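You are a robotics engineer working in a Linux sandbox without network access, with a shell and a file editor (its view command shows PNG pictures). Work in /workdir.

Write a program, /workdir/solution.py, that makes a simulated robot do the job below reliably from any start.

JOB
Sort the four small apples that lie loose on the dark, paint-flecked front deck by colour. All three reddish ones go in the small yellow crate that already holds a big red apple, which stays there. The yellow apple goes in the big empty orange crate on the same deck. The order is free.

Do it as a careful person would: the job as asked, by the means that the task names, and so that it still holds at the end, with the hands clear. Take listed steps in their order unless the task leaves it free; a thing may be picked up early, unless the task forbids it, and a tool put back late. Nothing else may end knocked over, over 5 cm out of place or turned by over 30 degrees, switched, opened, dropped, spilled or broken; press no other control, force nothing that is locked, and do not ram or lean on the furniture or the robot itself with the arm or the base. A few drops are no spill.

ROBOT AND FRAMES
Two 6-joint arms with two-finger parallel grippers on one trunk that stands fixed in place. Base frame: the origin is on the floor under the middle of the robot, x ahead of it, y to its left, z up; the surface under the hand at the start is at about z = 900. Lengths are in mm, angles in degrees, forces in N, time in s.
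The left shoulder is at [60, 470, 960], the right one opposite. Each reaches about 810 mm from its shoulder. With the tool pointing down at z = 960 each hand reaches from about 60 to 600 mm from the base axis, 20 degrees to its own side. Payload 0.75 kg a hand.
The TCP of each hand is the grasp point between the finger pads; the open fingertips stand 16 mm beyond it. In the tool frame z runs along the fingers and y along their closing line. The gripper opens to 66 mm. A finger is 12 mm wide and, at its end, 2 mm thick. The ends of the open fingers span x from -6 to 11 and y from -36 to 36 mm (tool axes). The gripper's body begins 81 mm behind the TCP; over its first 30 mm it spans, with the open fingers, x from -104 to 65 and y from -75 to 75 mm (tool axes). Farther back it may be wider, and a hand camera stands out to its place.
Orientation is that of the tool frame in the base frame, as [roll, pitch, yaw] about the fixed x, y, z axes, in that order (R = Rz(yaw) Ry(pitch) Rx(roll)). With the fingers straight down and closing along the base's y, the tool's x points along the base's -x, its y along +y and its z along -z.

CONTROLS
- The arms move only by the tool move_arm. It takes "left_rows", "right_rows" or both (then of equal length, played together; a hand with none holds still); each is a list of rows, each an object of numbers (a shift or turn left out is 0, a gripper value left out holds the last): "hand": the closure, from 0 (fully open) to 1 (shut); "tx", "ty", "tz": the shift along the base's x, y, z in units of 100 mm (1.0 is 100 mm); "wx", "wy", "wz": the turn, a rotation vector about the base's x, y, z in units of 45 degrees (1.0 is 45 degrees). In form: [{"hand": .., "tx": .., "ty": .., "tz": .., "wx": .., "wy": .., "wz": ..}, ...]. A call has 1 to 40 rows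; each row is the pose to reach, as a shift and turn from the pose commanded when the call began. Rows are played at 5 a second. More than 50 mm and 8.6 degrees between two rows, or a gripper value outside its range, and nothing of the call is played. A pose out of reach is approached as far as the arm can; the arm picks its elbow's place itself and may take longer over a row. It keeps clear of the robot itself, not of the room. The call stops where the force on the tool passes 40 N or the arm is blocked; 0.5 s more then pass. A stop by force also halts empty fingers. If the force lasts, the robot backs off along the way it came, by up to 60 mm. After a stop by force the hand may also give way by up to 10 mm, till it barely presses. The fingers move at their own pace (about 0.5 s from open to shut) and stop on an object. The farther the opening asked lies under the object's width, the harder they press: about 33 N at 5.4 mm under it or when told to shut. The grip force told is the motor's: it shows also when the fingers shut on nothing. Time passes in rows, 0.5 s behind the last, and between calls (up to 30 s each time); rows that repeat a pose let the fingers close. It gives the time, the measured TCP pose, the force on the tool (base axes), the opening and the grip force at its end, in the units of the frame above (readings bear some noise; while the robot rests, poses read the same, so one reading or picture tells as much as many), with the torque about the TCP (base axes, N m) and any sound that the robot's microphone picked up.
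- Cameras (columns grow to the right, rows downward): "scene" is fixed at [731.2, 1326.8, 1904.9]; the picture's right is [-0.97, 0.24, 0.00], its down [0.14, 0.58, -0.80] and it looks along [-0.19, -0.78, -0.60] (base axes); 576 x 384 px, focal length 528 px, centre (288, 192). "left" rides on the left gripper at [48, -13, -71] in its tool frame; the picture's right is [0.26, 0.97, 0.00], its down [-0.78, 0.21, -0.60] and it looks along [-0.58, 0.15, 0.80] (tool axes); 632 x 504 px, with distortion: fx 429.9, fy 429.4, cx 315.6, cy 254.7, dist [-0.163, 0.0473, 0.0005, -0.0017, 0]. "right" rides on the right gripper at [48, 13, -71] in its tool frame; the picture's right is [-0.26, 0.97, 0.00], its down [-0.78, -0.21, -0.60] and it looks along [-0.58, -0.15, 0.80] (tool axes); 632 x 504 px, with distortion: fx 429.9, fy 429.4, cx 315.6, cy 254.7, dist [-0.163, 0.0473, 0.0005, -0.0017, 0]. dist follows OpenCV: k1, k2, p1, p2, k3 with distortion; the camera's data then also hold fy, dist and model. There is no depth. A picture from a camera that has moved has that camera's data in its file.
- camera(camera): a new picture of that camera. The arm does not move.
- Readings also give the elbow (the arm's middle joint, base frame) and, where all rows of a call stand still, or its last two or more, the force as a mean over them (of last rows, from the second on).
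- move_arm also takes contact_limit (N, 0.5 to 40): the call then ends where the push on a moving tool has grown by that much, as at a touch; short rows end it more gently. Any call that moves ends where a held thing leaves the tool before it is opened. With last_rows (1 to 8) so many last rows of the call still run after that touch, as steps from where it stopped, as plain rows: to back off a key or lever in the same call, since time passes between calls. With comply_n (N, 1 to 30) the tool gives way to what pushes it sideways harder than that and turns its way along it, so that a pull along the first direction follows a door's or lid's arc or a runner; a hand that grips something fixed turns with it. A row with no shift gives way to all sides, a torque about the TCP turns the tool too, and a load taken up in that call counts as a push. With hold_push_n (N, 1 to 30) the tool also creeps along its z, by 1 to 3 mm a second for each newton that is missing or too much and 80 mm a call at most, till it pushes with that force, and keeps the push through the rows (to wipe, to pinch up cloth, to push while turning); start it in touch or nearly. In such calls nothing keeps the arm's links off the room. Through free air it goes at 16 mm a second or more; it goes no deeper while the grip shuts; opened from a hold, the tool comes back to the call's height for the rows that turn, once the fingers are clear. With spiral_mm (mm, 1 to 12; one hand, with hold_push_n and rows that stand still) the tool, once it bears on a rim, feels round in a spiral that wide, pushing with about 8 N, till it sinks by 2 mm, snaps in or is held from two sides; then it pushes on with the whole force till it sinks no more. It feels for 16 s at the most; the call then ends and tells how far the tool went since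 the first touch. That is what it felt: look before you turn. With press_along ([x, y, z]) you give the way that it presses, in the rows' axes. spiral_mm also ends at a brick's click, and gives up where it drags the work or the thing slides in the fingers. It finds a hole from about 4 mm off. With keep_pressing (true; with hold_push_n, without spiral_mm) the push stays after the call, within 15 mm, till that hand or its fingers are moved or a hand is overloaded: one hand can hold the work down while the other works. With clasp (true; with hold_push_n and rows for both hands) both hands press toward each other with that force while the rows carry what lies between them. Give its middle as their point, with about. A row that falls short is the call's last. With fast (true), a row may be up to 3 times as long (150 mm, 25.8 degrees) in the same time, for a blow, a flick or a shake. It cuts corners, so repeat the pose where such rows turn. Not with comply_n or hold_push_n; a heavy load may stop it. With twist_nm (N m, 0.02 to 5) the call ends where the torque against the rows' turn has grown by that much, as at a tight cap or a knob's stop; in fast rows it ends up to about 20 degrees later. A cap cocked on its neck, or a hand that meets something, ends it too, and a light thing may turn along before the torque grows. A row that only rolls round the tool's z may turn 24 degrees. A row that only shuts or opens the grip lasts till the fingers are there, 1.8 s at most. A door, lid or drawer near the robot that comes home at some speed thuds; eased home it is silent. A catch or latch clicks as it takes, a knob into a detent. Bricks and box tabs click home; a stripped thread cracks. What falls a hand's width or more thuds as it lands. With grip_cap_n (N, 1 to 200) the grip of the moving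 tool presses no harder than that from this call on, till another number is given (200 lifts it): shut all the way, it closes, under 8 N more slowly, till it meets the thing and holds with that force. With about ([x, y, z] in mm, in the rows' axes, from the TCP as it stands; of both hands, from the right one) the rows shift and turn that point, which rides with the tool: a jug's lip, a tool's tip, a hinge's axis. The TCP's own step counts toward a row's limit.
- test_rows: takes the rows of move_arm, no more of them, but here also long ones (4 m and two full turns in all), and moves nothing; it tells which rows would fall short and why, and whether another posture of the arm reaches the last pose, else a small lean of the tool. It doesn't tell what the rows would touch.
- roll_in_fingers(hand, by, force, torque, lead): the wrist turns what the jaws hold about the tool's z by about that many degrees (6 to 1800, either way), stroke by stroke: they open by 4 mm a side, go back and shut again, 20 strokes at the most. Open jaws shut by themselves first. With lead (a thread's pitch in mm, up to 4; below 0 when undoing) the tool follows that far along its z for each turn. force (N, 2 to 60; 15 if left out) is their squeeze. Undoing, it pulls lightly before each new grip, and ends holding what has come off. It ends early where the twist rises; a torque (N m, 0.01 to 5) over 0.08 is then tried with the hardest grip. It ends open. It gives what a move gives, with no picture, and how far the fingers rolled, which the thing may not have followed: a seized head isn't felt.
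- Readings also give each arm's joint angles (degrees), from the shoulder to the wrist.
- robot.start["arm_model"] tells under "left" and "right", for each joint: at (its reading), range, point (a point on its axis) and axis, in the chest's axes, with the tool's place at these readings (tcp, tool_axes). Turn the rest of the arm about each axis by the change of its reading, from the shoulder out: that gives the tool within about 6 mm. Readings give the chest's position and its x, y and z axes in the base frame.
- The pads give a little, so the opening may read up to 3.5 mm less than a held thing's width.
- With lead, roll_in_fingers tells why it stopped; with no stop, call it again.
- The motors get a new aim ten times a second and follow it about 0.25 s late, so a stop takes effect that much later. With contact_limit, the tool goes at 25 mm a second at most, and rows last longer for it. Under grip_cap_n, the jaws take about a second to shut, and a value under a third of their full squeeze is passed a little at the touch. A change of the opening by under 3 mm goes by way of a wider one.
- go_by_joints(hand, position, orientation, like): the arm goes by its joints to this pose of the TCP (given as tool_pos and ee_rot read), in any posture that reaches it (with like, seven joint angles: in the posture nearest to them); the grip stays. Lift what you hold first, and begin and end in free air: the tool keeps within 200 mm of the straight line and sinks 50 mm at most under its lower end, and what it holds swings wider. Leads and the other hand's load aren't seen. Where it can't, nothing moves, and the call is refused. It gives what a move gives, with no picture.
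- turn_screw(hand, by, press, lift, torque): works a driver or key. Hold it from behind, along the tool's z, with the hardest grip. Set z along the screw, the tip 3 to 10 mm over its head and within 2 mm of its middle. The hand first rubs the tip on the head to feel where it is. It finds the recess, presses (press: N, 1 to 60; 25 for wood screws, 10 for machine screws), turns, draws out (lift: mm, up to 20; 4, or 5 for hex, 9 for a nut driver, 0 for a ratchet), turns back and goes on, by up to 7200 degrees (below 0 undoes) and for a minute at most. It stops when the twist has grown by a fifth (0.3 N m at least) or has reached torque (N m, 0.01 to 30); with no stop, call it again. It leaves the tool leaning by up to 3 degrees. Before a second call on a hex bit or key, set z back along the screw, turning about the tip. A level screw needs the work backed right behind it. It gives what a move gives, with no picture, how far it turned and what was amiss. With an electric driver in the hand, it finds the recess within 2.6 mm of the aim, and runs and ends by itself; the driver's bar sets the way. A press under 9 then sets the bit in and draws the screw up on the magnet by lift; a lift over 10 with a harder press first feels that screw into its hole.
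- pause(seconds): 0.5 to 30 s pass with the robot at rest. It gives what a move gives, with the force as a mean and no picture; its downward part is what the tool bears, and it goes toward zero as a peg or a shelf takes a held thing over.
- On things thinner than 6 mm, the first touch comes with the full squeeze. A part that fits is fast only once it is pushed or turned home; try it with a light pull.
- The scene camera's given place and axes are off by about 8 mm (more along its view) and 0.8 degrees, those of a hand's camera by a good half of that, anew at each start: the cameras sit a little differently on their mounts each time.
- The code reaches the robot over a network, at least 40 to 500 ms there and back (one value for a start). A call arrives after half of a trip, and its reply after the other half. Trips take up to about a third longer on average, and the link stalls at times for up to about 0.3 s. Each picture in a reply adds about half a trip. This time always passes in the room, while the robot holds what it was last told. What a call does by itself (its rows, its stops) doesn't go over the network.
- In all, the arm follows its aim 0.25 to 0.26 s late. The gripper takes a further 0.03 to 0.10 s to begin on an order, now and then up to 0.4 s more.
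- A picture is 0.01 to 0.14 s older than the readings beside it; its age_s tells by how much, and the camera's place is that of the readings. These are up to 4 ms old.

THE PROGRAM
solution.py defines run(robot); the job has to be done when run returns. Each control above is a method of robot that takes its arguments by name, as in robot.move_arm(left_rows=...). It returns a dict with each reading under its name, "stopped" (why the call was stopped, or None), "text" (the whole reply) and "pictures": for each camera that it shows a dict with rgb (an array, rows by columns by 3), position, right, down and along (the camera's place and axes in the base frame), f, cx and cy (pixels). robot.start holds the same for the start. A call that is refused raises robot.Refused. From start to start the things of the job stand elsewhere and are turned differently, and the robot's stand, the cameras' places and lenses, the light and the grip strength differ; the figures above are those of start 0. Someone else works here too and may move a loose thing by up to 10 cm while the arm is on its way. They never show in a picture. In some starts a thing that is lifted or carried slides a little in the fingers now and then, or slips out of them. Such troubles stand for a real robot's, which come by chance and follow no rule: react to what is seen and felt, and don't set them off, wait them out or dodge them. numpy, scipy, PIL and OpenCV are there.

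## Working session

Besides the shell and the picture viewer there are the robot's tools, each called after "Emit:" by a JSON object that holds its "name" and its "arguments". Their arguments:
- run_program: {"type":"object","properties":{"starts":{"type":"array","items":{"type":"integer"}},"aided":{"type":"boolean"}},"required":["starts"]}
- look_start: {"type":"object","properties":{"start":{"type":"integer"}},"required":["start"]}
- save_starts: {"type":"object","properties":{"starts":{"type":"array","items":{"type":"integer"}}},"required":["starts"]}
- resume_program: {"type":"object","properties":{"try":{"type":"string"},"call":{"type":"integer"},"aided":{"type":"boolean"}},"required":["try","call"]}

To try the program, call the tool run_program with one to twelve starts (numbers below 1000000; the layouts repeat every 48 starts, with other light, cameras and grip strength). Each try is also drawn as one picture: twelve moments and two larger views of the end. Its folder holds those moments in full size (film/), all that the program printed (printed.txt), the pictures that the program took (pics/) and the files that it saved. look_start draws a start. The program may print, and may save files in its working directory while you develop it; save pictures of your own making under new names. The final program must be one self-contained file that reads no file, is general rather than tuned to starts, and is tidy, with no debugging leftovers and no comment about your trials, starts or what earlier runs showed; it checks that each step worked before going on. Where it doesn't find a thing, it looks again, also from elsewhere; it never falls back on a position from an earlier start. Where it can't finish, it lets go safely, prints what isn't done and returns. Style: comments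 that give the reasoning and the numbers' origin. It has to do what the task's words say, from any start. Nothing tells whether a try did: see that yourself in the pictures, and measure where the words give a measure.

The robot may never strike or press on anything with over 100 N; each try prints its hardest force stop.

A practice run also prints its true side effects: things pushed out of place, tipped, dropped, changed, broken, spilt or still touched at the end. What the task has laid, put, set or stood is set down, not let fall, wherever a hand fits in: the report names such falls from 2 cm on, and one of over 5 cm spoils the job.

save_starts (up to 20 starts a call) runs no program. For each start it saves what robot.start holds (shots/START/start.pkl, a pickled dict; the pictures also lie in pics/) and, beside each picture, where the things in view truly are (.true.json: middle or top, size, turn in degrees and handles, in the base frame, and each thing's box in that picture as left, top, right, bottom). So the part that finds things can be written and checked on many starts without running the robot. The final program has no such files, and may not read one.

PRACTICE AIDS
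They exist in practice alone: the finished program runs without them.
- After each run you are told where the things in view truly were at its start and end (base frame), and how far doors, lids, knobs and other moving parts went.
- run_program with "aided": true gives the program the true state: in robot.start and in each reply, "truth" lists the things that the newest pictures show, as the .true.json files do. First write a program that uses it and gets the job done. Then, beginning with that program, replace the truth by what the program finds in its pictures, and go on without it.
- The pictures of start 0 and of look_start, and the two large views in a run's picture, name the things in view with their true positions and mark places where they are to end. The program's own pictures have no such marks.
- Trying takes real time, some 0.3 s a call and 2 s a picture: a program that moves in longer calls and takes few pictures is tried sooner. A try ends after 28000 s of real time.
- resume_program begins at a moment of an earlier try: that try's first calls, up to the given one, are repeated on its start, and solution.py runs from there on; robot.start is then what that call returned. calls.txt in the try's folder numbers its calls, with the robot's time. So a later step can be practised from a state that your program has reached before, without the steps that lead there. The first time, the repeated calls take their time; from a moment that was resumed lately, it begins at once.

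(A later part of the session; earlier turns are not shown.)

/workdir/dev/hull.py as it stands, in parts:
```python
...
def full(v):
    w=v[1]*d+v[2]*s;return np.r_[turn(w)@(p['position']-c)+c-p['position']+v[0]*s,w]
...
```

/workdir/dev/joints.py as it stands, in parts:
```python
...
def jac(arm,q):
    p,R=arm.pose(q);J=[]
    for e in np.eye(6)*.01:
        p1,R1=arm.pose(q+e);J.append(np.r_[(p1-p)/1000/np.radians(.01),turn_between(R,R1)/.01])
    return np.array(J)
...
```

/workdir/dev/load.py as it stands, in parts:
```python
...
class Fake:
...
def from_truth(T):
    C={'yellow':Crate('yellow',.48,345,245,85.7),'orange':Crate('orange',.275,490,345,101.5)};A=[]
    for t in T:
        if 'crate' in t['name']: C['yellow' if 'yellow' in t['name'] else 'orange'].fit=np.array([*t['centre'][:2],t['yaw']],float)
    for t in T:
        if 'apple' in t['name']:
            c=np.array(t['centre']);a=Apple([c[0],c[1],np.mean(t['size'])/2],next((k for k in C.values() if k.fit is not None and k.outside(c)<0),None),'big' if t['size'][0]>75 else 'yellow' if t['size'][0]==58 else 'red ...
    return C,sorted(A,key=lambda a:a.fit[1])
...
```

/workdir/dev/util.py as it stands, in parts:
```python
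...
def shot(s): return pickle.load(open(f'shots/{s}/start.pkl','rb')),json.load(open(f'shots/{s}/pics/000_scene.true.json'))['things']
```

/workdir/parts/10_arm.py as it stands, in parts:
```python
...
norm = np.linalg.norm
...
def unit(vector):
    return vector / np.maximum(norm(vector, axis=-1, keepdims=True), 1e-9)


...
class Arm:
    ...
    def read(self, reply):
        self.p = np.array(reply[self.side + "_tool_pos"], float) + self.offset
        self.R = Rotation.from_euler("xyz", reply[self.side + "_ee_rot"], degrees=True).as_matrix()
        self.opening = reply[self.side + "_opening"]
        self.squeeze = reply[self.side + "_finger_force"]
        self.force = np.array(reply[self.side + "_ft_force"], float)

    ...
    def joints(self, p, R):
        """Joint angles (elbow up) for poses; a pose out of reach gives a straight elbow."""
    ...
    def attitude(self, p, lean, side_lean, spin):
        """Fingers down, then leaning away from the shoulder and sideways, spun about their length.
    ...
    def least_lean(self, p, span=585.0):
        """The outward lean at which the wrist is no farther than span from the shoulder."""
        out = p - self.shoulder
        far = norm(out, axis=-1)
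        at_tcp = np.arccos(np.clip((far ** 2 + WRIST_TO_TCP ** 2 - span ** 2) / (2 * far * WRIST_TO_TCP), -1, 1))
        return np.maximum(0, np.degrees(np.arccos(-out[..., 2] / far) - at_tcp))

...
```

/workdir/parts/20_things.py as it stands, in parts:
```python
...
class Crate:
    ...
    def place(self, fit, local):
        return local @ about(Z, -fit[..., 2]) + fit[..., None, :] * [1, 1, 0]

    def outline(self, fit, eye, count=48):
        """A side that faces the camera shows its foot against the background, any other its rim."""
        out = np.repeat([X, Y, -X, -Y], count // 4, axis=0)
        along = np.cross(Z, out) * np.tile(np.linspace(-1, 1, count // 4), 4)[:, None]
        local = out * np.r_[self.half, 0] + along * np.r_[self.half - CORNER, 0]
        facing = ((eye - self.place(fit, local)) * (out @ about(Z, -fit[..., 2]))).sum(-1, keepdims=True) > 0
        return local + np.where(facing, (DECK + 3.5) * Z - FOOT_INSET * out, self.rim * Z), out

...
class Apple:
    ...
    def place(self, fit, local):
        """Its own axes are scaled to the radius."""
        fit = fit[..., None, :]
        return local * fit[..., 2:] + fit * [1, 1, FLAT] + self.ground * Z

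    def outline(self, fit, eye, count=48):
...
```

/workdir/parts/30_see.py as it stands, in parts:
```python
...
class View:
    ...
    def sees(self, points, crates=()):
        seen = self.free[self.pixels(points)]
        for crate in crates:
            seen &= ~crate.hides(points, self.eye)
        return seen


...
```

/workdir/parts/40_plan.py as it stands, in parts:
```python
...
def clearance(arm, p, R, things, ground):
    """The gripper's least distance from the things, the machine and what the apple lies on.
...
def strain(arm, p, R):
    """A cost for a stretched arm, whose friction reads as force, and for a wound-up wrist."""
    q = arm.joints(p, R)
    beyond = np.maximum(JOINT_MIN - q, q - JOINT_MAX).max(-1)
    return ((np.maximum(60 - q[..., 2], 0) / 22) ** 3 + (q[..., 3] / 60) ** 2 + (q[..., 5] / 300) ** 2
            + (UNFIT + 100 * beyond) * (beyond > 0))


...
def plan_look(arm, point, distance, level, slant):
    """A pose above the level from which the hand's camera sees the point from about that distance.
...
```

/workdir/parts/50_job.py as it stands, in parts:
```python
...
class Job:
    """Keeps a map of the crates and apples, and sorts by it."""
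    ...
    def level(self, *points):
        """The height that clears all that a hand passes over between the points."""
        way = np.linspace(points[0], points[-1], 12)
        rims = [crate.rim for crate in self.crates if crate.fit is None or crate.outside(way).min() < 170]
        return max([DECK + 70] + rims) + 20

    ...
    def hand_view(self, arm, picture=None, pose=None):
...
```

```bash
cd /workdir && cat > dev/design.py <<'EOF'
__name__='x'
exec(open('/workdir/dev/joints.py').read())
O=np.zeros((3,3));I=np.eye(3);rng=np.random.default_rng(0)
def M(arm,p,R): return np.hstack([jac(arm,arm.joints(p,R)).T*np.array([1000*np.pi/180]*3+[1]*3)[:,None],np.r_[I,O],np.r_[O,R]])
def setup(s):
    d,T=shot(s);job=Job(Fake(d));C,A=from_truth(T);job.crates=list(C.values());return d,job,job.arms[1],A
def info(job,arm,d,A,p,R):
    v=job.hand_view(arm,d['pictures']['right'],(p,R));m=M(arm,p,R);N=12+6+2*len(A);rows=[np.zeros((1,N))]
    for k,c in enumerate(job.crates):
        l,o=c.outline(c.fit,v.eye);P=c.place(c.fit,l);ok=v.sees(P)&(P[:,0]<830);t=np.cross(c.place(c.fit,l+o)-P,Z);n=unit(np.cross(t,P-v.eye));sc=430/norm(P-v.eye,axis=1)
        a=np.zeros((len(P),N));a[:,:12]=np.c_[n,np.cross(P-p,n)*np.pi/180]@m;a[:,12+3*k:15+3*k]=-np.c_[n[:,:2],np.cross(P-c.fit,n)[:,2]*np.pi/180]
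        rows.append((a*.5/np.hypot(.6/sc,.8)[:,None])[ok])
    for k,b in enumerate(A):
        if v.sees(b.place(b.fit,b.outline(b.fit,v.eye)[0]),job.crates).mean()<.7:continue
        u=unit(b.centre-v.eye);P=(I-np.outer(u,u))/2;a=np.zeros((3,N));a[:,:12]=P@np.c_[I,np.cross(I,b.centre-p).T*np.pi/180]@m;a[:,18+2*k:20+2*k]=-P[:,:2];rows.append(a)
    a=np.vstack(rows);return a.T@a
def problem(job,arm,A):
    c=job.crates[0];N=18+2*len(A);H=np.diag(1/np.r_[1,.6,1,2.5,2,3,5,4,4,.45,.45,.45,[12,12,1]*2,[12]*(2*len(A))]**2);mid=np.r_[c.fit[:2],935];G=[]
    pn=mid-[150,0,-100];a=np.zeros((3,N));a[:,:12]=M(arm,pn,arm.attitude(pn,10.,0.,0.))[:3]/5;H+=a.T@a
    for _ in range(40):
        p=mid+rng.uniform([-60,-90,0],[30,60,0]);R=arm.attitude(p,arm.least_lean(p)+rng.uniform(-5,10),rng.uniform(-20,20),0.);g=np.zeros((3,N));g[:,:12]=M(arm,p,R)[:3];g[:2,12:14]=-np.eye(2);G.append(g)
    G=np.array(G);return H,lambda H:np.sqrt(np.einsum('nij,jk,nik->i',G,np.linalg.inv(H),G)/40)
if len(sys.argv)>1:
  for s in map(int,sys.argv[1:]):
    d,job,arm,A=setup(s);H0,err=problem(job,arm,A);c=job.crates[0];mid=np.r_[c.fit[:2],950];loose=np.median([a.centre for a in A if a.colour=='red'],0)
    print(s,'prior',err(H0),'present',err(H0+sum(info(job,arm,d,A,*plan_look(arm,pt,300,job.level(pt),sl)) for pt,sl in((loose,60),(mid,60),(.7*mid+.3*loose,15)))))
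    p=rng.uniform([300,-400,1020],[780,100,1250],(20000,3));v=rng.uniform([-20,-40,-175],[80,40,175],(20000,3));R=arm.attitude(p,*v.T);ok=np.nonzero((strain(arm,p,R)<3)&(arm.joints(p,R)[:,2]>48)&(clearance(arm,p,R,[],1010)>6))[0][:500]
    Hs=[info(job,arm,d,A,p[i],R[i]) for i in ok];H=H0
    for n in range(7):
        k=np.argmin([norm(err(H+h)) for h in Hs]);H=H+Hs[k];i=ok[k];ax=R[i]@arm.lens_axes[2];e=p[i]+R[i]@arm.lens
        print('  ',n+1,err(H),'tcp-mid',(p[i]-mid).round(),'att',v[i].round(),'q',arm.joints(p[i],R[i]).round(),'aim',(e+ax*(950-e[2])/ax[2]-mid)[:2].round())
    print('   random 6:',np.median([err(H0+sum(Hs[k] for k in rng.choice(len(Hs),6))) for _ in range(50)],0))
EOF
python dev/design.py 11 1 4 | sed 's/  */ /g'
```

```text
11 prior [12.9 13.4 6.2] present [2.6 2.2 1.5]
 1 [3.2 2.8 2.8] tcp-mid [ -83. -180. 152.] att [ 40. 9. 132.] q [ 13. 18. 66. 14. 57. -143.] aim [-77. -31.]
 2 [1. 1. 1.2] tcp-mid [-330. 99. 264.] att [ 77. -39. -148.] q [ 74. 9. 80. -78. 58. -137.] aim [-43. 82.]
 3 [0.7 0.7 0.6] tcp-mid [-299. -140. 103.] att [42. -5. 34.] q [ 36. -17. 119. -12. 37. -21.] aim [ 40. 140.]
 4 [0.6 0.4 0.5] tcp-mid [-358. -163. 100.] att [ 58. 27. -63.] q [ 8. -26. 137. 70. 52. -17.] aim [-157. -76.]
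 5 [0.6 0.4 0.5] tcp-mid [-209. -265. 197.] att [ 3. 34. 61.] q [ -3. 18. 55. 36. 110. -65.] aim [-75. 169.]
 6 [0.5 0.3 0.4] tcp-mid [-175. -113. 209.] att [ 29. -27. 50.] q [ 39. 18. 55. -33. 85. -35.] aim [140. 25.]
 7 [0.5 0.3 0.4] tcp-mid [-130. -204. 209.] att [ 67. 31. -144.] q [ 1. 4. 92. 69. 49. 76.] aim [ -23. -114.]
 random 6: [1.1 0.8 1.2]
1 prior [12.8 13.5 6.3] present [3. 2.4 1.5]
 1 [2.8 2.8 3. ] tcp-mid [ -91. -181. 107.] att [ 47. 24. 124.] q [ 1. 22. 75. 44. 49. -164.] aim [-80. 11.]
 2 [0.9 1. 1.2] tcp-mid [-388. 99. 139.] att [ 49. -37. -98.] q [ 73. 6. 95. -60. 61. 155.] aim [-90. -73.]
 3 [0.7 0.7 1. ] tcp-mid [-188. -89. 195.] att [ 32. 37. -80.] q [ 9. 21. 57. 44. 84. 56.] aim [-88. -46.]
 4 [0.6 0.5 0.7] tcp-mid [-420. -26. 220.] att [ 1. -40. 9.] q [ 67. 8. 68. -41. 113. -3.] aim [-107. 2.]
 5 [0.5 0.4 0.5] tcp-mid [-424. -210. 172.] att [ 62. 17. 103.] q [ -12. -50. 137. 56. 58. -162.] aim [-282. 411.]
 6 [0.5 0.4 0.4] tcp-mid [-188. -89. 195.] att [ 32. 37. -80.] q [ 9. 21. 57. 44. 84. 56.] aim [-88. -46.]
 7 [0.5 0.4 0.4] tcp-mid [-318. 59. 182.] att [19. 8. 46.] q [ 42. 19. 53. 9. 90. -50.] aim [-248. 334.]
 random 6: [1.3 1. 1.5]
4 prior [12.8 13.3 6.1] present [2.3 2.6 2.1]
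 1 [3. 2.4 1.7] tcp-mid [ -75. -184. 97.] att [ 38. 13. 115.] q [ 3. 24. 68. 21. 53. -133.] aim [-43. -45.]
 2 [1. 1. 1.] tcp-mid [-242. 156. 136.] att [ 54. -33. -109.] q [ 59. 24. 71. -57. 55. 162.] aim [-56. 19.]
 3 [0.7 0.6 0.8] tcp-mid [-205. -145. 179.] att [ 58. 8. 143.] q [ 10. -10. 106. 26. 29. -168.] aim [-141. 28.]
 4 [0.7 0.5 0.6] tcp-mid [-221. -170. 110.] att [36. 4. 83.] q [ 11. -4. 102. 7. 47. -90.] aim [-115. -1.]
 5 [0.6 0.5 0.5] tcp-mid [-256. 134. 279.] att [ 70. -36. -166.] q [ 61. 17. 63. -64. 59. -139.] aim [-38. 120.]
 6 [0.5 0.4 0.5] tcp-mid [-212. -58. 136.] att [ 7. -24. 52.] q [ 35. 27. 50. -26. 100. -46.] aim [-123. -14.]
 7 [0.5 0.4 0.4] tcp-mid [-389. -121. 118.] att [ 42. -32. 55.] q [ 57. -24. 127. -53. 68. 3.] aim [-87. 7.]
 random 6: [1.2 1.1 1.4]
```

```bash
cd /workdir && cat > /tmp/g.py <<'EOF'
__name__='x'
exec(open('/workdir/dev/joints.py').read())
np.set_printoptions(precision=2)
TT=pickle.load(open('/tmp/tt.pkl','rb'));j=[1,2,4]
for r,a,b in(('009_start11',92,101),('009_start11',123,132),('009_start1',67,74),('009_start4',95,108)):
    for t in TT[r]:
        if a<=t['i']<=b:print(t['i'],len(t['rows']),'qr',t['qr'][j],'ik-qr',(t['q']-t['qr'])[j],'dc',(t['c']-t['c0'])[j],'qr-c',(t['qr']-t['c'])[j],'tau',t['tau'][j],'F',t['F'],bool(t['stop']))
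    print()
S=[t for T in TT.values() for t in T if not t['stop']]
im=np.full((500,1500,3),255,'u1')
for t in S:
    for k,jj in enumerate(j):cv2.circle(im,(int(k*500+200+(t['qr']-t['c'])[jj]*(60,150,150)[k]),int(250-t['tau'][jj]*25)),1,(0,0,0) if len(t['rows'])>1 else (0,0,255),-1)
cv2.imwrite('g.png',im)
print(np.std([t['q']-t['qr'] for t in S],0),np.mean([t['q']-t['qr'] for t in S],0))
EOF
python /tmp/g.py | sed 's/  */ /g'
```

```text
92 16 qr [21.4 69.9 47.5] ik-qr [-0.06 0.05 0.09] dc [ 17.85 -38.47 7.71] qr-c [ 0.54 0.97 -0.37] tau [2.91 6.64 3.81] F [-18.1 -9.1 -9. ] False
93 12 qr [45.7 34.9 55. ] ik-qr [-0.13 0.2 -0.09] dc [ 24.14 -34.78 6.95] qr-c [0.69 0.74 0.18] tau [4.97 7.41 5.68] F [-27.8 -15.4 -11.2] False
96 5 qr [52.6 34.8 55.3] ik-qr [-0.07 0.15 -0.05] dc [ 6.46 0.8 -0.01] qr-c [ 1.14 -0.16 0.48] tau [4.29 6.94 5.55] F [-28.4 -15.4 -6.2] False
97 2 qr [53.8 35.5 54.7] ik-qr [ 0.03 -0.06 0.13] dc [ 1.73 -0. -0. ] qr-c [ 0.61 0.54 -0.11] tau [-3.28 -2.99 -1.54] F [8. 3.2 5. ] False
99 1 qr [54.1 34.9 55.2] ik-qr [ 0.08 -0.21 0.21] dc [0. 0. 0.] qr-c [ 0.91 -0.06 0.39] tau [3.5 6.5 5.44] F [-28.6 -16.6 -4.3] False
100 5 qr [49. 38.2 54. ] ik-qr [-0. -0.09 0.05] dc [-7.26 3.16 -0.79] qr-c [ 3.07 0.08 -0.02] tau [ 0.48 -2.95 -3.44] F [19.2 10.7 -0.4] False
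101 16 qr [39.3 42.3 54.1] ik-qr [-0.05 0.14 -0.08] dc [-9.53 4.16 -0.28] qr-c [2.9 0.02 0.36] tau [ 0.61 -2.31 -2.61] F [15.2 7.3 1.5] False

123 7 qr [45.2 33.3 70.7] ik-qr [-0.08 0.01 0.02] dc [ 5.67 -7.35 -1.1 ] qr-c [0.96 0.42 0.54] tau [3.78 6.49 6.08] F [-25.5 -15.9 -9.3] False
126 6 qr [53. 33.2 70.7] ik-qr [-0.22 0.35 -0.14] dc [ 7.8 0.8 -0.08] qr-c [ 0.96 -0.48 0.61] tau [-2.56 -2.26 -1.13] F [5.7 3.7 4.4] False
127 3 qr [53.5 33.1 70.4] ik-qr [-0.12 0.1 0.06] dc [ 1.82 0. -0.02] qr-c [-0.36 -0.58 0.33] tau [-2.82 2.15 4.52] F [-24. -14.2 4.8] False
129 1 qr [54.2 33. 70.4] ik-qr [ 0.11 -0.23 0.18] dc [0. 0. 0.] qr-c [ 0.34 -0.68 0.33] tau [-8.95 -7.71 -4.01] F [18.5 11.4 14.3] False
130 7 qr [52.2 29.8 72. ] ik-qr [-0.09 0.06 0.12] dc [-5.41 -3.28 1.32] qr-c [ 3.76 -0.6 0.61] tau [ 3.35 0.85 -1.16] F [ 7.2 3.7 -5.1] False
131 1 qr [52. 29.8 72. ] ik-qr [ 0.11 -0.2 0.21] dc [0. 0. 0.] qr-c [ 3.56 -0.6 0.61] tau [ 3.37 0.73 -1.34] F [ 8.1 4.1 -5.1] False
132 1 qr [52. 29.7 72. ] ik-qr [-0.01 -0.02 0.16] dc [0. 0. 0.] qr-c [ 3.56 -0.7 0.61] tau [ 3.91 1.59 -0.56] F [ 4. 2.2 -6.2] False

67 12 qr [48.8 38. 31.2] ik-qr [-0.06 0.06 -0.04] dc [ 29.45 -55.48 13.46] qr-c [-0.62 3.76 -1.4 ] tau [2.59 5.75 4.08] F [-30.8 -13.8 -7.5] False
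70 6 qr [56.8 35. 32.8] ik-qr [-0.09 0.08 -0.08] dc [ 6.64 0. -0. ] qr-c [0.75 0.76 0.2 ] tau [0.6 2.93 2.53] F [-19.8 -9.8 -0.7] False
71 3 qr [57.4 34.7 32.6] ik-qr [-0.12 0.26 -0.23] dc [ 1.61 0.03 -0. ] qr-c [-0.26 0.43 0. ] tau [-4.58 -1.37 0.67] F [-9.2 -5.5 7.1] False
73 1 qr [58.2 34.8 32.8] ik-qr [-0.04 0.02 -0.05] dc [0. 0. 0.] qr-c [0.54 0.53 0.2 ] tau [0.08 3.12 2.87] F [-24.3 -11.7 0.5] False
74 6 qr [56.7 35.7 32.7] ik-qr [-0.22 0.29 -0.23] dc [-6.98 2.1 -0.67] qr-c [ 6.02 -0.68 0.78] tau [1.58 5.11 4.06] F [-31.8 -16.2 -2.1] True

95 16 qr [50.2 38.1 26.6] ik-qr [-0.03 -0.07 0.08] dc [ 31.95 -45.46 -46.27] qr-c [1.06 0.41 1.02] tau [1.84 5.04 3.89] F [-27.5 -14.6 -5. ] False
96 1 qr [54.4 33.2 22.2] ik-qr [-0.09 0.12 -0.13] dc [ 4.05 -4.48 -4.64] qr-c [ 1.21 -0. 1.26] tau [0.74 3.88 3.31] F [-29.1 -15.3 -3.6] False
99 6 qr [60.8 32.8 22.1] ik-qr [-0.15 0.28 -0.15] dc [ 6.53 0.8 -0. ] qr-c [ 1.08 -1.2 1.16] tau [-1.34 1.74 1.89] F [-23.7 -10.8 2.1] False
100 3 qr [61. 33. 21.1] ik-qr [-0.15 0.23 -0.14] dc [ 1.56 0. -0. ] qr-c [-0.28 -1. 0.16] tau [-7.16 -2.12 0.48] F [-20.3 -9.3 10.1] False
102 1 qr [62.3 33. 21.4] ik-qr [-0.1 0.2 -0.24] dc [0. 0. 0.] qr-c [ 1.02 -1. 0.46] tau [-3.11 -0.84 0.3 ] F [-9. -4.9 4.7] False
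103 7 qr [59. 33.3 21.6] ik-qr [-0.02 0.04 -0.08] dc [-5.81 -0.82 0.31] qr-c [3.53 0.11 0.35] tau [ 3.47 -0.84 -1.83] F [26.5 15.6 -4. ] False
104 1 qr [58.8 33.4 21.4] ik-qr [-0.09 0.08 -0.12] dc [0. 0. 0.] qr-c [3.33 0.21 0.15] tau [ 2.49 -1.98 -2.45] F [31.9 15.8 -2.6] False
105 1 qr [58.5 34.1 21.1] ik-qr [-0.07 0.02 0.03] dc [0. 0. 0.] qr-c [ 3.03 0.91 -0.15] tau [0.89 1.47 0.83] F [-8.9 -5.5 -1.8] True
108 16 qr [ 33.7 47.5 100. ] ik-qr [-0.07 0.13 -0.02] dc [-27.76 14.17 78.94] qr-c [ 3.02 -0.79 -0.07] tau [-2.33 -7.07 -6.11] F [27.3 11.6 7.8] False

[0.04 0.05 0.08 0.07 0.08 0.08] [ 0. -0.08 0.1 0. -0.03 0. ]
```

View /workdir/g.png

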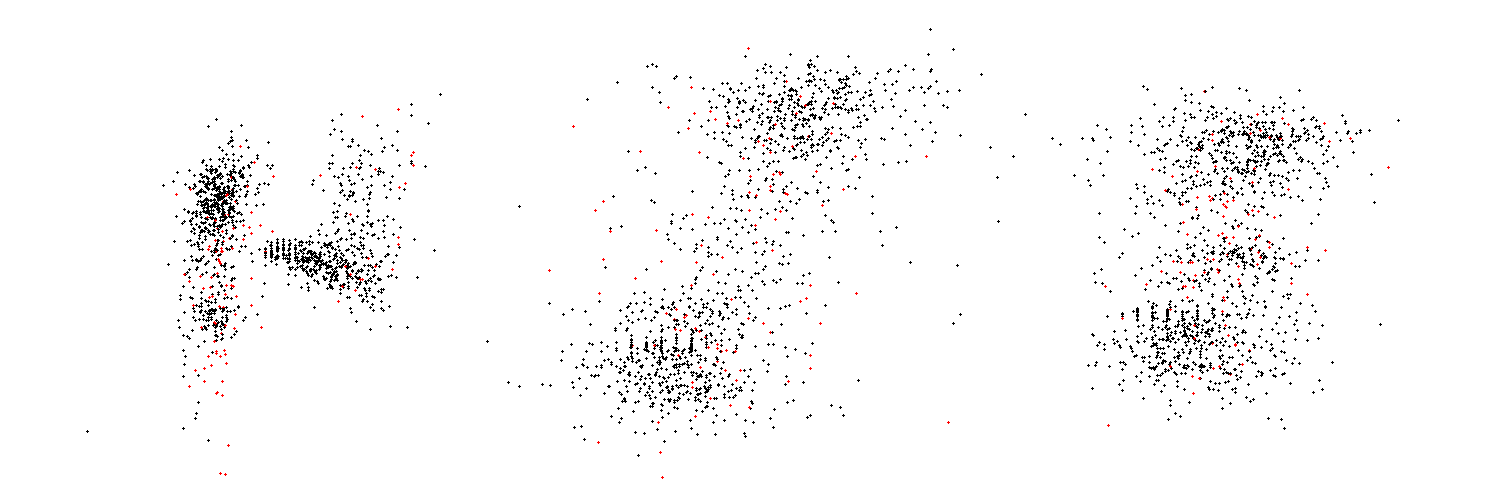

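```bash
cd /workdir && ls && ls parts dev && wc -l parts/* && cat parts/10_arm.py
```

```text
__pycache__
build.sh
dev
dump.py
g.png
m_left0.png
m_left1.png
m_right0.png
m_right1.png
m_scene0.png
m_scene1.png
parts
pics
runs
shots
solution.py
start0
dev:
aligntest.py
base.py
bundle.py
colour.py
coltest.py
debug.py
design.py
dettest.py
e1.py
e2.py
e3.py
e4.py
e5.py
e6.py
fingerfit.py
gripfit.py
hull.npy
hull.py
infos.py
joints.py
kin.py
lag.py
load.py
logger.py
models.py
mount.pkl
plantest.py
posefit.py
scenetest.py
shape.py
truecal.py
util.py

parts:
10_arm.py
20_things.py
30_see.py
35_calibrate.py
40_plan.py
50_job.py
  279 parts/10_arm.py
  119 parts/20_things.py
  243 parts/30_see.py
   94 parts/35_calibrate.py
  161 parts/40_plan.py
  401 parts/50_job.py
 1297 total
import contextlib
import copy
import functools
import itertools
from collections import Counter

import cv2
import numpy as np
from scipy.ndimage import gaussian_filter1d, map_coordinates, maximum_filter
from scipy.optimize import least_squares
from scipy.spatial.transform import Rotation

X, Y, Z = np.eye(3)
norm = np.linalg.norm


class Setback(Exception):
    """A step did not work out; the job looks again and goes on from what it sees."""


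def turn(vector):
    """Rotation matrices for rotation vectors given in degrees."""
    vector = np.asarray(vector, float)
    return Rotation.from_rotvec(vector.reshape(-1, 3), degrees=True).as_matrix().reshape(vector.shape + (3,))


def about(axis, angle):
    return turn(np.multiply.outer(angle, axis))


def turn_between(old, new):
    return Rotation.from_matrix(new @ old.T).as_rotvec(degrees=True)


def unit(vector):
    return vector / np.maximum(norm(vector, axis=-1, keepdims=True), 1e-9)


def angle(a, b):
    return np.degrees(np.arccos(np.clip((unit(a) * unit(b)).sum(-1), -1, 1)))


def evolve(cost, bounds, niches, keep=220):
    """Sample within the bounds, then vary the best of each niche; gives these, cheapest first."""
    random = np.random.default_rng(0)
    low, high = np.array(bounds, float).T
    samples = random.uniform(low, high, (3000 * len(low), len(low)))
    for spread in (0.1, 0.07, 0.05, 0.03, 0.02, 0.01, None):
        costs = cost(samples)
        order = np.argsort(costs)
        firsts = np.unique((samples[order] - low) // niches, axis=0, return_index=True)[1]
        best = order[np.sort(firsts)[:keep]]
        if spread is None:
            return samples[best], costs[best]
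        changes = random.normal(size=(25, len(best), len(low))) * spread * (high - low)
        changes[0] = 0
        changes *= random.random(changes.shape) < 0.6
        samples = np.clip(samples[best] + changes, low, high).reshape(-1, len(low))


# ---------------------------------------------------------------------------------------------
# Arms
# ---------------------------------------------------------------------------------------------

# Distances between the joint points of robot.start["arm_model"]. The upper arm is cranked, so
# that the arm is straight when the elbow reads CRANK.
UPPER_ARM, FOREARM, WRIST_TO_TCP, CRANK = 305.9, 300.0, 199.7, 11.3
OPEN = 66.0
FINGERS_DOWN = np.diag([-1.0, 1.0, -1.0])
# The joints' ranges less a few degrees. The elbow is kept well bent: as the arm straightens,
# joint friction alone reads as nearly the 40 N that stop a move.
JOINT_MIN = np.array([-120, -95, 33, -90, 15, -171])
JOINT_MAX = np.array([120, 66, 150, 90, 122, 171])
# The open gripper as rows of balls (first, last, count; a ball is x, y, z and radius in the tool
# frame), from the given spans and from pictures of it. One half is listed, the other mirrors it.
FINGER = np.vstack([np.linspace(*row) for row in [
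    ((7, 34, 15, 2), (27, 59, -45, 2), 7), ((-1, 34, 15, 2), (-24, 59, -50, 2), 7),  # its outer edges
    ((17, 38, -15, 2), (27, 42, -45, 2), 4), ((-14, 38, -18, 2), (-24, 42, -50, 2), 4)]])  # its inner edges
HALF_GRIPPER = np.vstack([FINGER] + [np.linspace(*row) for row in [
    ((-14, 54, -62, 8), (14, 54, -62, 8), 3),  # the finger's carriage
    ((-16, 73, -77, 3), (16, 73, -77, 3), 3), ((-24, 71, -95, 6), (14, 71, -95, 6), 3),  # the rail's end
    ((-103, 21, -104, 5), (-58, 21, -121, 5), 4), ((-32, 8, -90, 9), (-32, 8, -110, 9), 2),  # the bracket
    ((25, 6, -86, 7), (38, 6, -86, 7), 2), ((-8, 2, -128, 34), (0, 2, -170, 40), 2)]])  # camera stalk, motors


class Arm:
    """Kinematics of one arm, and moves that make up for the friction in its joints."""

    def __init__(self, robot, side):
        self.robot, self.side = robot, side
        self.sign = 1 if side == "left" else -1
        self.shoulder = np.array([60.0, 470.0 * self.sign, 960.0])
        self.command = None  # the pose that rows count from; None while it isn't known
        self.loaded = False
        self.skew = np.zeros(3)  # how the hand is truly turned from its reading, in wrist axes
        self.offset = np.zeros(3)  # how far the TCP truly lies from its reading
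        self.read(robot.start)
        picture = robot.start["pictures"][side]
        self.given_lens = (picture["position"] - self.p) @ self.R
        self.given_axes = np.array([picture["right"], picture["down"], picture["along"]]) @ self.R
        self.mount(self.given_lens, self.given_axes)

    def mount(self, lens, axes):
        """Set the camera's place and axes in the tool frame. Its housing lies behind the lens."""
        self.lens, self.lens_axes = lens, axes
        self.gripper = np.vstack([HALF_GRIPPER, HALF_GRIPPER * [1, -1, 1, 1], np.r_[lens - 12.5 * axes[2], 13]])

    def correct(self, shift, skew):
        """Take in a calibration. From here on, positions are true ones; attitudes stay as read."""
        self.offset, self.shoulder, self.p = self.offset + shift, self.shoulder + shift, self.p + shift
        self.skew = self.skew + skew
        if self.command is not None:
            self.command = self.command[0] + shift, self.command[1]

    def read(self, reply):
        self.p = np.array(reply[self.side + "_tool_pos"], float) + self.offset
        self.R = Rotation.from_euler("xyz", reply[self.side + "_ee_rot"], degrees=True).as_matrix()
        self.opening = reply[self.side + "_opening"]
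        self.squeeze = reply[self.side + "_finger_force"]
        self.force = np.array(reply[self.side + "_ft_force"], float)

    def photograph(self):
        """A picture from the hand. Its camera's place is a fresher reading of the pose, too."""
        picture = self.robot.camera(camera=self.side)["pictures"][self.side]
        axes = np.array([picture["right"], picture["down"], picture["along"]])
        self.R = Rotation.from_matrix(axes.T @ self.given_axes).as_matrix()
        self.p = picture["position"] - self.R @ self.given_lens + self.offset
        return picture

    def joints(self, p, R):
        """Joint angles (elbow up) for poses; a pose out of reach gives a straight elbow."""
        wrist = p - WRIST_TO_TCP * R[..., 2] - self.shoulder
        cos_bend = ((wrist ** 2).sum(-1) - UPPER_ARM ** 2 - FOREARM ** 2) / (2 * UPPER_ARM * FOREARM)
        bend = np.arccos(np.clip(cos_bend, -1, 1))
        waist = np.arctan2(wrist[..., 1], wrist[..., 0])
        upper = (np.arctan2(norm(wrist[..., :2], axis=-1), wrist[..., 2])
                 - np.arctan2(FOREARM * np.sin(bend), UPPER_ARM + FOREARM * np.cos(bend)))
        waist, upper, bend = np.degrees([waist, upper, bend])
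        m = about(Y, -upper - bend) @ about(Z, -waist) @ R
        roll, pitch, spin = np.degrees([np.arctan2(m[..., 1, 2], m[..., 0, 2]),
                                        np.arccos(np.clip(m[..., 2, 2], -1, 1)),
                                        np.arctan2(m[..., 2, 1], -m[..., 2, 0])])
        return np.stack([waist, upper - CRANK, bend + CRANK, roll, pitch, spin], -1)

    def pose(self, q):
        upper = about(Z, q[0]) @ about(Y, q[1] + CRANK)
        fore = about(Z, q[0]) @ about(Y, q[1] + q[2])
        R = fore @ about(Z, q[3]) @ about(Y, q[4]) @ about(Z, q[5])
        return self.shoulder + UPPER_ARM * upper[:, 2] + FOREARM * fore[:, 2] + WRIST_TO_TCP * R[:, 2], R

    def attitude(self, p, lean, side_lean, spin):
        """Fingers down, then leaning away from the shoulder and sideways, spun about their length.

        With no spin they close across the arm's plane and the camera is on the shoulder's side.
        """
        out = p - self.shoulder
        bearing = np.degrees(np.arctan2(out[..., 1], out[..., 0]))
        return about(Z, bearing) @ about(Y, -lean) @ about(X, side_lean) @ about(Z, spin) @ FINGERS_DOWN

    def least_lean(self, p, span=585.0):
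        """The outward lean at which the wrist is no farther than span from the shoulder."""
        out = p - self.shoulder
        far = norm(out, axis=-1)
        at_tcp = np.arccos(np.clip((far ** 2 + WRIST_TO_TCP ** 2 - span ** 2) / (2 * far * WRIST_TO_TCP), -1, 1))
        return np.maximum(0, np.degrees(np.arccos(-out[..., 2] / far) - at_tcp))

    def wrist_axes(self, p, R):
        """The tool's axes with the last joint's turn taken out: the skew is steady in them."""
        return R @ about(Z, -self.joints(p, R)[..., 5])

    def true_axes(self, p, R):
        return turn(self.wrist_axes(p, R) @ self.skew) @ R

    def gripper_points(self, p, R):
        return p[..., None, :] + self.gripper[:, :3] @ np.swapaxes(self.true_axes(p, R), -1, -2)

    def fingers(self):
        """Points along each finger's edges, in the tool frame and at the present opening."""
        return [(FINGER[:, :3] - (OPEN - self.opening) / 2 * Y) * [1, side, 1] for side in (-1, 1)]

    def limbs(self):
        """The arm as a few convex parts, each given by points and a thickness round them."""
        q = self.joints(self.p, self.R)
        elbow = self.shoulder + UPPER_ARM * (about(Z, q[0]) @ about(Y, q[1] + CRANK))[:, 2]
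        wrist = self.p - WRIST_TO_TCP * self.R[:, 2]
        axes = self.true_axes(self.p, self.R)
        body = self.gripper_points(self.p, self.R)[self.gripper[:, 2] < -55]
        return ([(self.p + finger @ axes.T, 8) for finger in self.fingers()] + [(body, 16)]
                + [(np.array(ends), 42) for ends in itertools.pairwise([self.shoulder, elbow, wrist, body.mean(0)])])

    def lowest(self, p, R):
        """The height of the hand's lowest point, with what it holds."""
        return min((self.gripper_points(p, R)[:, 2] - self.gripper[:, 3]).min(), p[2] - 40 * self.loaded)

    def lifted(self, p, R, height):
        """The pose lifted by the shoulder alone: near the deck that is straight up, and it is always in reach."""
        out = p - self.shoulder
        lift = about(unit(np.cross(out, Z)), np.degrees(height / norm(out[:2])))
        return self.shoulder + lift @ out, lift @ R

    def above(self, p, R, level):
        for _ in range(2):
            p, R = self.lifted(p, R, max(level - self.lowest(p, R), 0))
        return p, R

    def travel(self, p, R, level):
        """Go up to the level, and over to the pose or, if that is lower, to straight above it."""
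        start = self.above(self.p, self.R, level)
        self.move(start, *[self.above(*pose, level) for pose in self.swing(start, self.above(p, R, level), 30)])

    def swing(self, start, end, step=35.0):
        """Poses between two others, evenly spaced in the joints and so all within reach."""
        q0, q1 = self.joints(*start), self.joints(*end)
        count = int(max(norm(end[0] - start[0]) / step, np.abs(q1 - q0).max() / 7)) + 1
        return [self.pose(q) for q in np.linspace(q0, q1, count + 1)[1:]]

    def anchor(self):
        """Make the commanded pose known: only go_by_joints takes an absolute one."""
        p, R = self.p, self.R
        like = self.joints(p, R) * [-self.sign, 1, 1, -self.sign, 1, -self.sign]
        reply = self.robot.go_by_joints(
            hand=self.side, position=(p - self.offset).tolist(), like=np.insert(like, 2, 0).tolist(),
            orientation=Rotation.from_matrix(R).as_euler("xyz", degrees=True).tolist())
        self.read(reply)
        self.command = p, R

    def move(self, *poses, step=35.0):
        """Pass through the poses, by about step mm a row.

        Shoulder and elbow follow their command when they sink, but trail it when they lift: the
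        shoulder by 0.49 degrees per 100 mm of reach, the elbow by 0.8 (readings against commands).
        Uncorrected, that leaves the hand up to 35 mm low, so a lifting joint is led by as much.
        """
        if self.command is None:
            self.anchor()
        q, aim = self.joints(self.p, self.R), self.joints(*self.command)
        commands = []
        for start, end in itertools.pairwise([(self.p, self.R), *poses]):
            for p, R in self.swing(start, end, step):
                wanted = self.joints(p, R)
                trail = np.array([0, 0.0049 * norm((p - self.shoulder)[:2]), 0.8, 0, 0, 0])
                moving = np.abs(wanted - q) > 0.1
                aim = np.where(moving, wanted - trail * (wanted < q), np.clip(aim, wanted - trail, wanted))
                q = np.where(moving, wanted, q)
                commands.append(self.pose(aim))
        self.play(commands)

    def touch_down(self, *poses, step):
        """A move that may end in a touch: being stopped just short of its end is as good as arriving."""
        try:
            self.move(*poses, step=step)
        except Setback:
            if norm(self.p - poses[-1][0]) > 10:
                raise

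    def play(self, commands, **extra):
        """Send commanded poses as rows, split to fit 50 mm and 8.6 degrees a row, 40 rows a call."""
        steps = []
        for (p0, R0), (p1, R1) in itertools.pairwise([self.command, *commands]):
            spin = turn_between(R0, R1)
            count = int(max(norm(p1 - p0) / 49, norm(spin) / 7.5)) + 1
            steps += [(p0 + f * (p1 - p0), turn(f * spin) @ R0) for f in np.arange(1, count + 1) / count]
        # 16 rows turn by 120 degrees at most, where rotation vectors still add up nearly straight.
        for first in range(0, len(steps), 16):
            p0, R0 = self.command
            part = steps[first:first + 16]
            rows = [dict(zip(("tx", "ty", "tz", "wx", "wy", "wz"),
                             np.r_[(p - p0) / 100, turn_between(R0, R) / 45].tolist()), **extra) for p, R in part]
            reply = self.robot.move_arm(**{self.side + "_rows": rows})
            self.read(reply)
            if reply["stopped"] or "out of reach" in reply["text"]:
                self.command = None
                raise Setback(f"the {self.side} arm stopped: {reply['stopped'] or 'out of reach'}")
            self.command = part[-1]

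    def grip(self, opening):
        if self.command is None:
            self.anchor()
        self.play([self.command], hand=1 - opening / OPEN)
```

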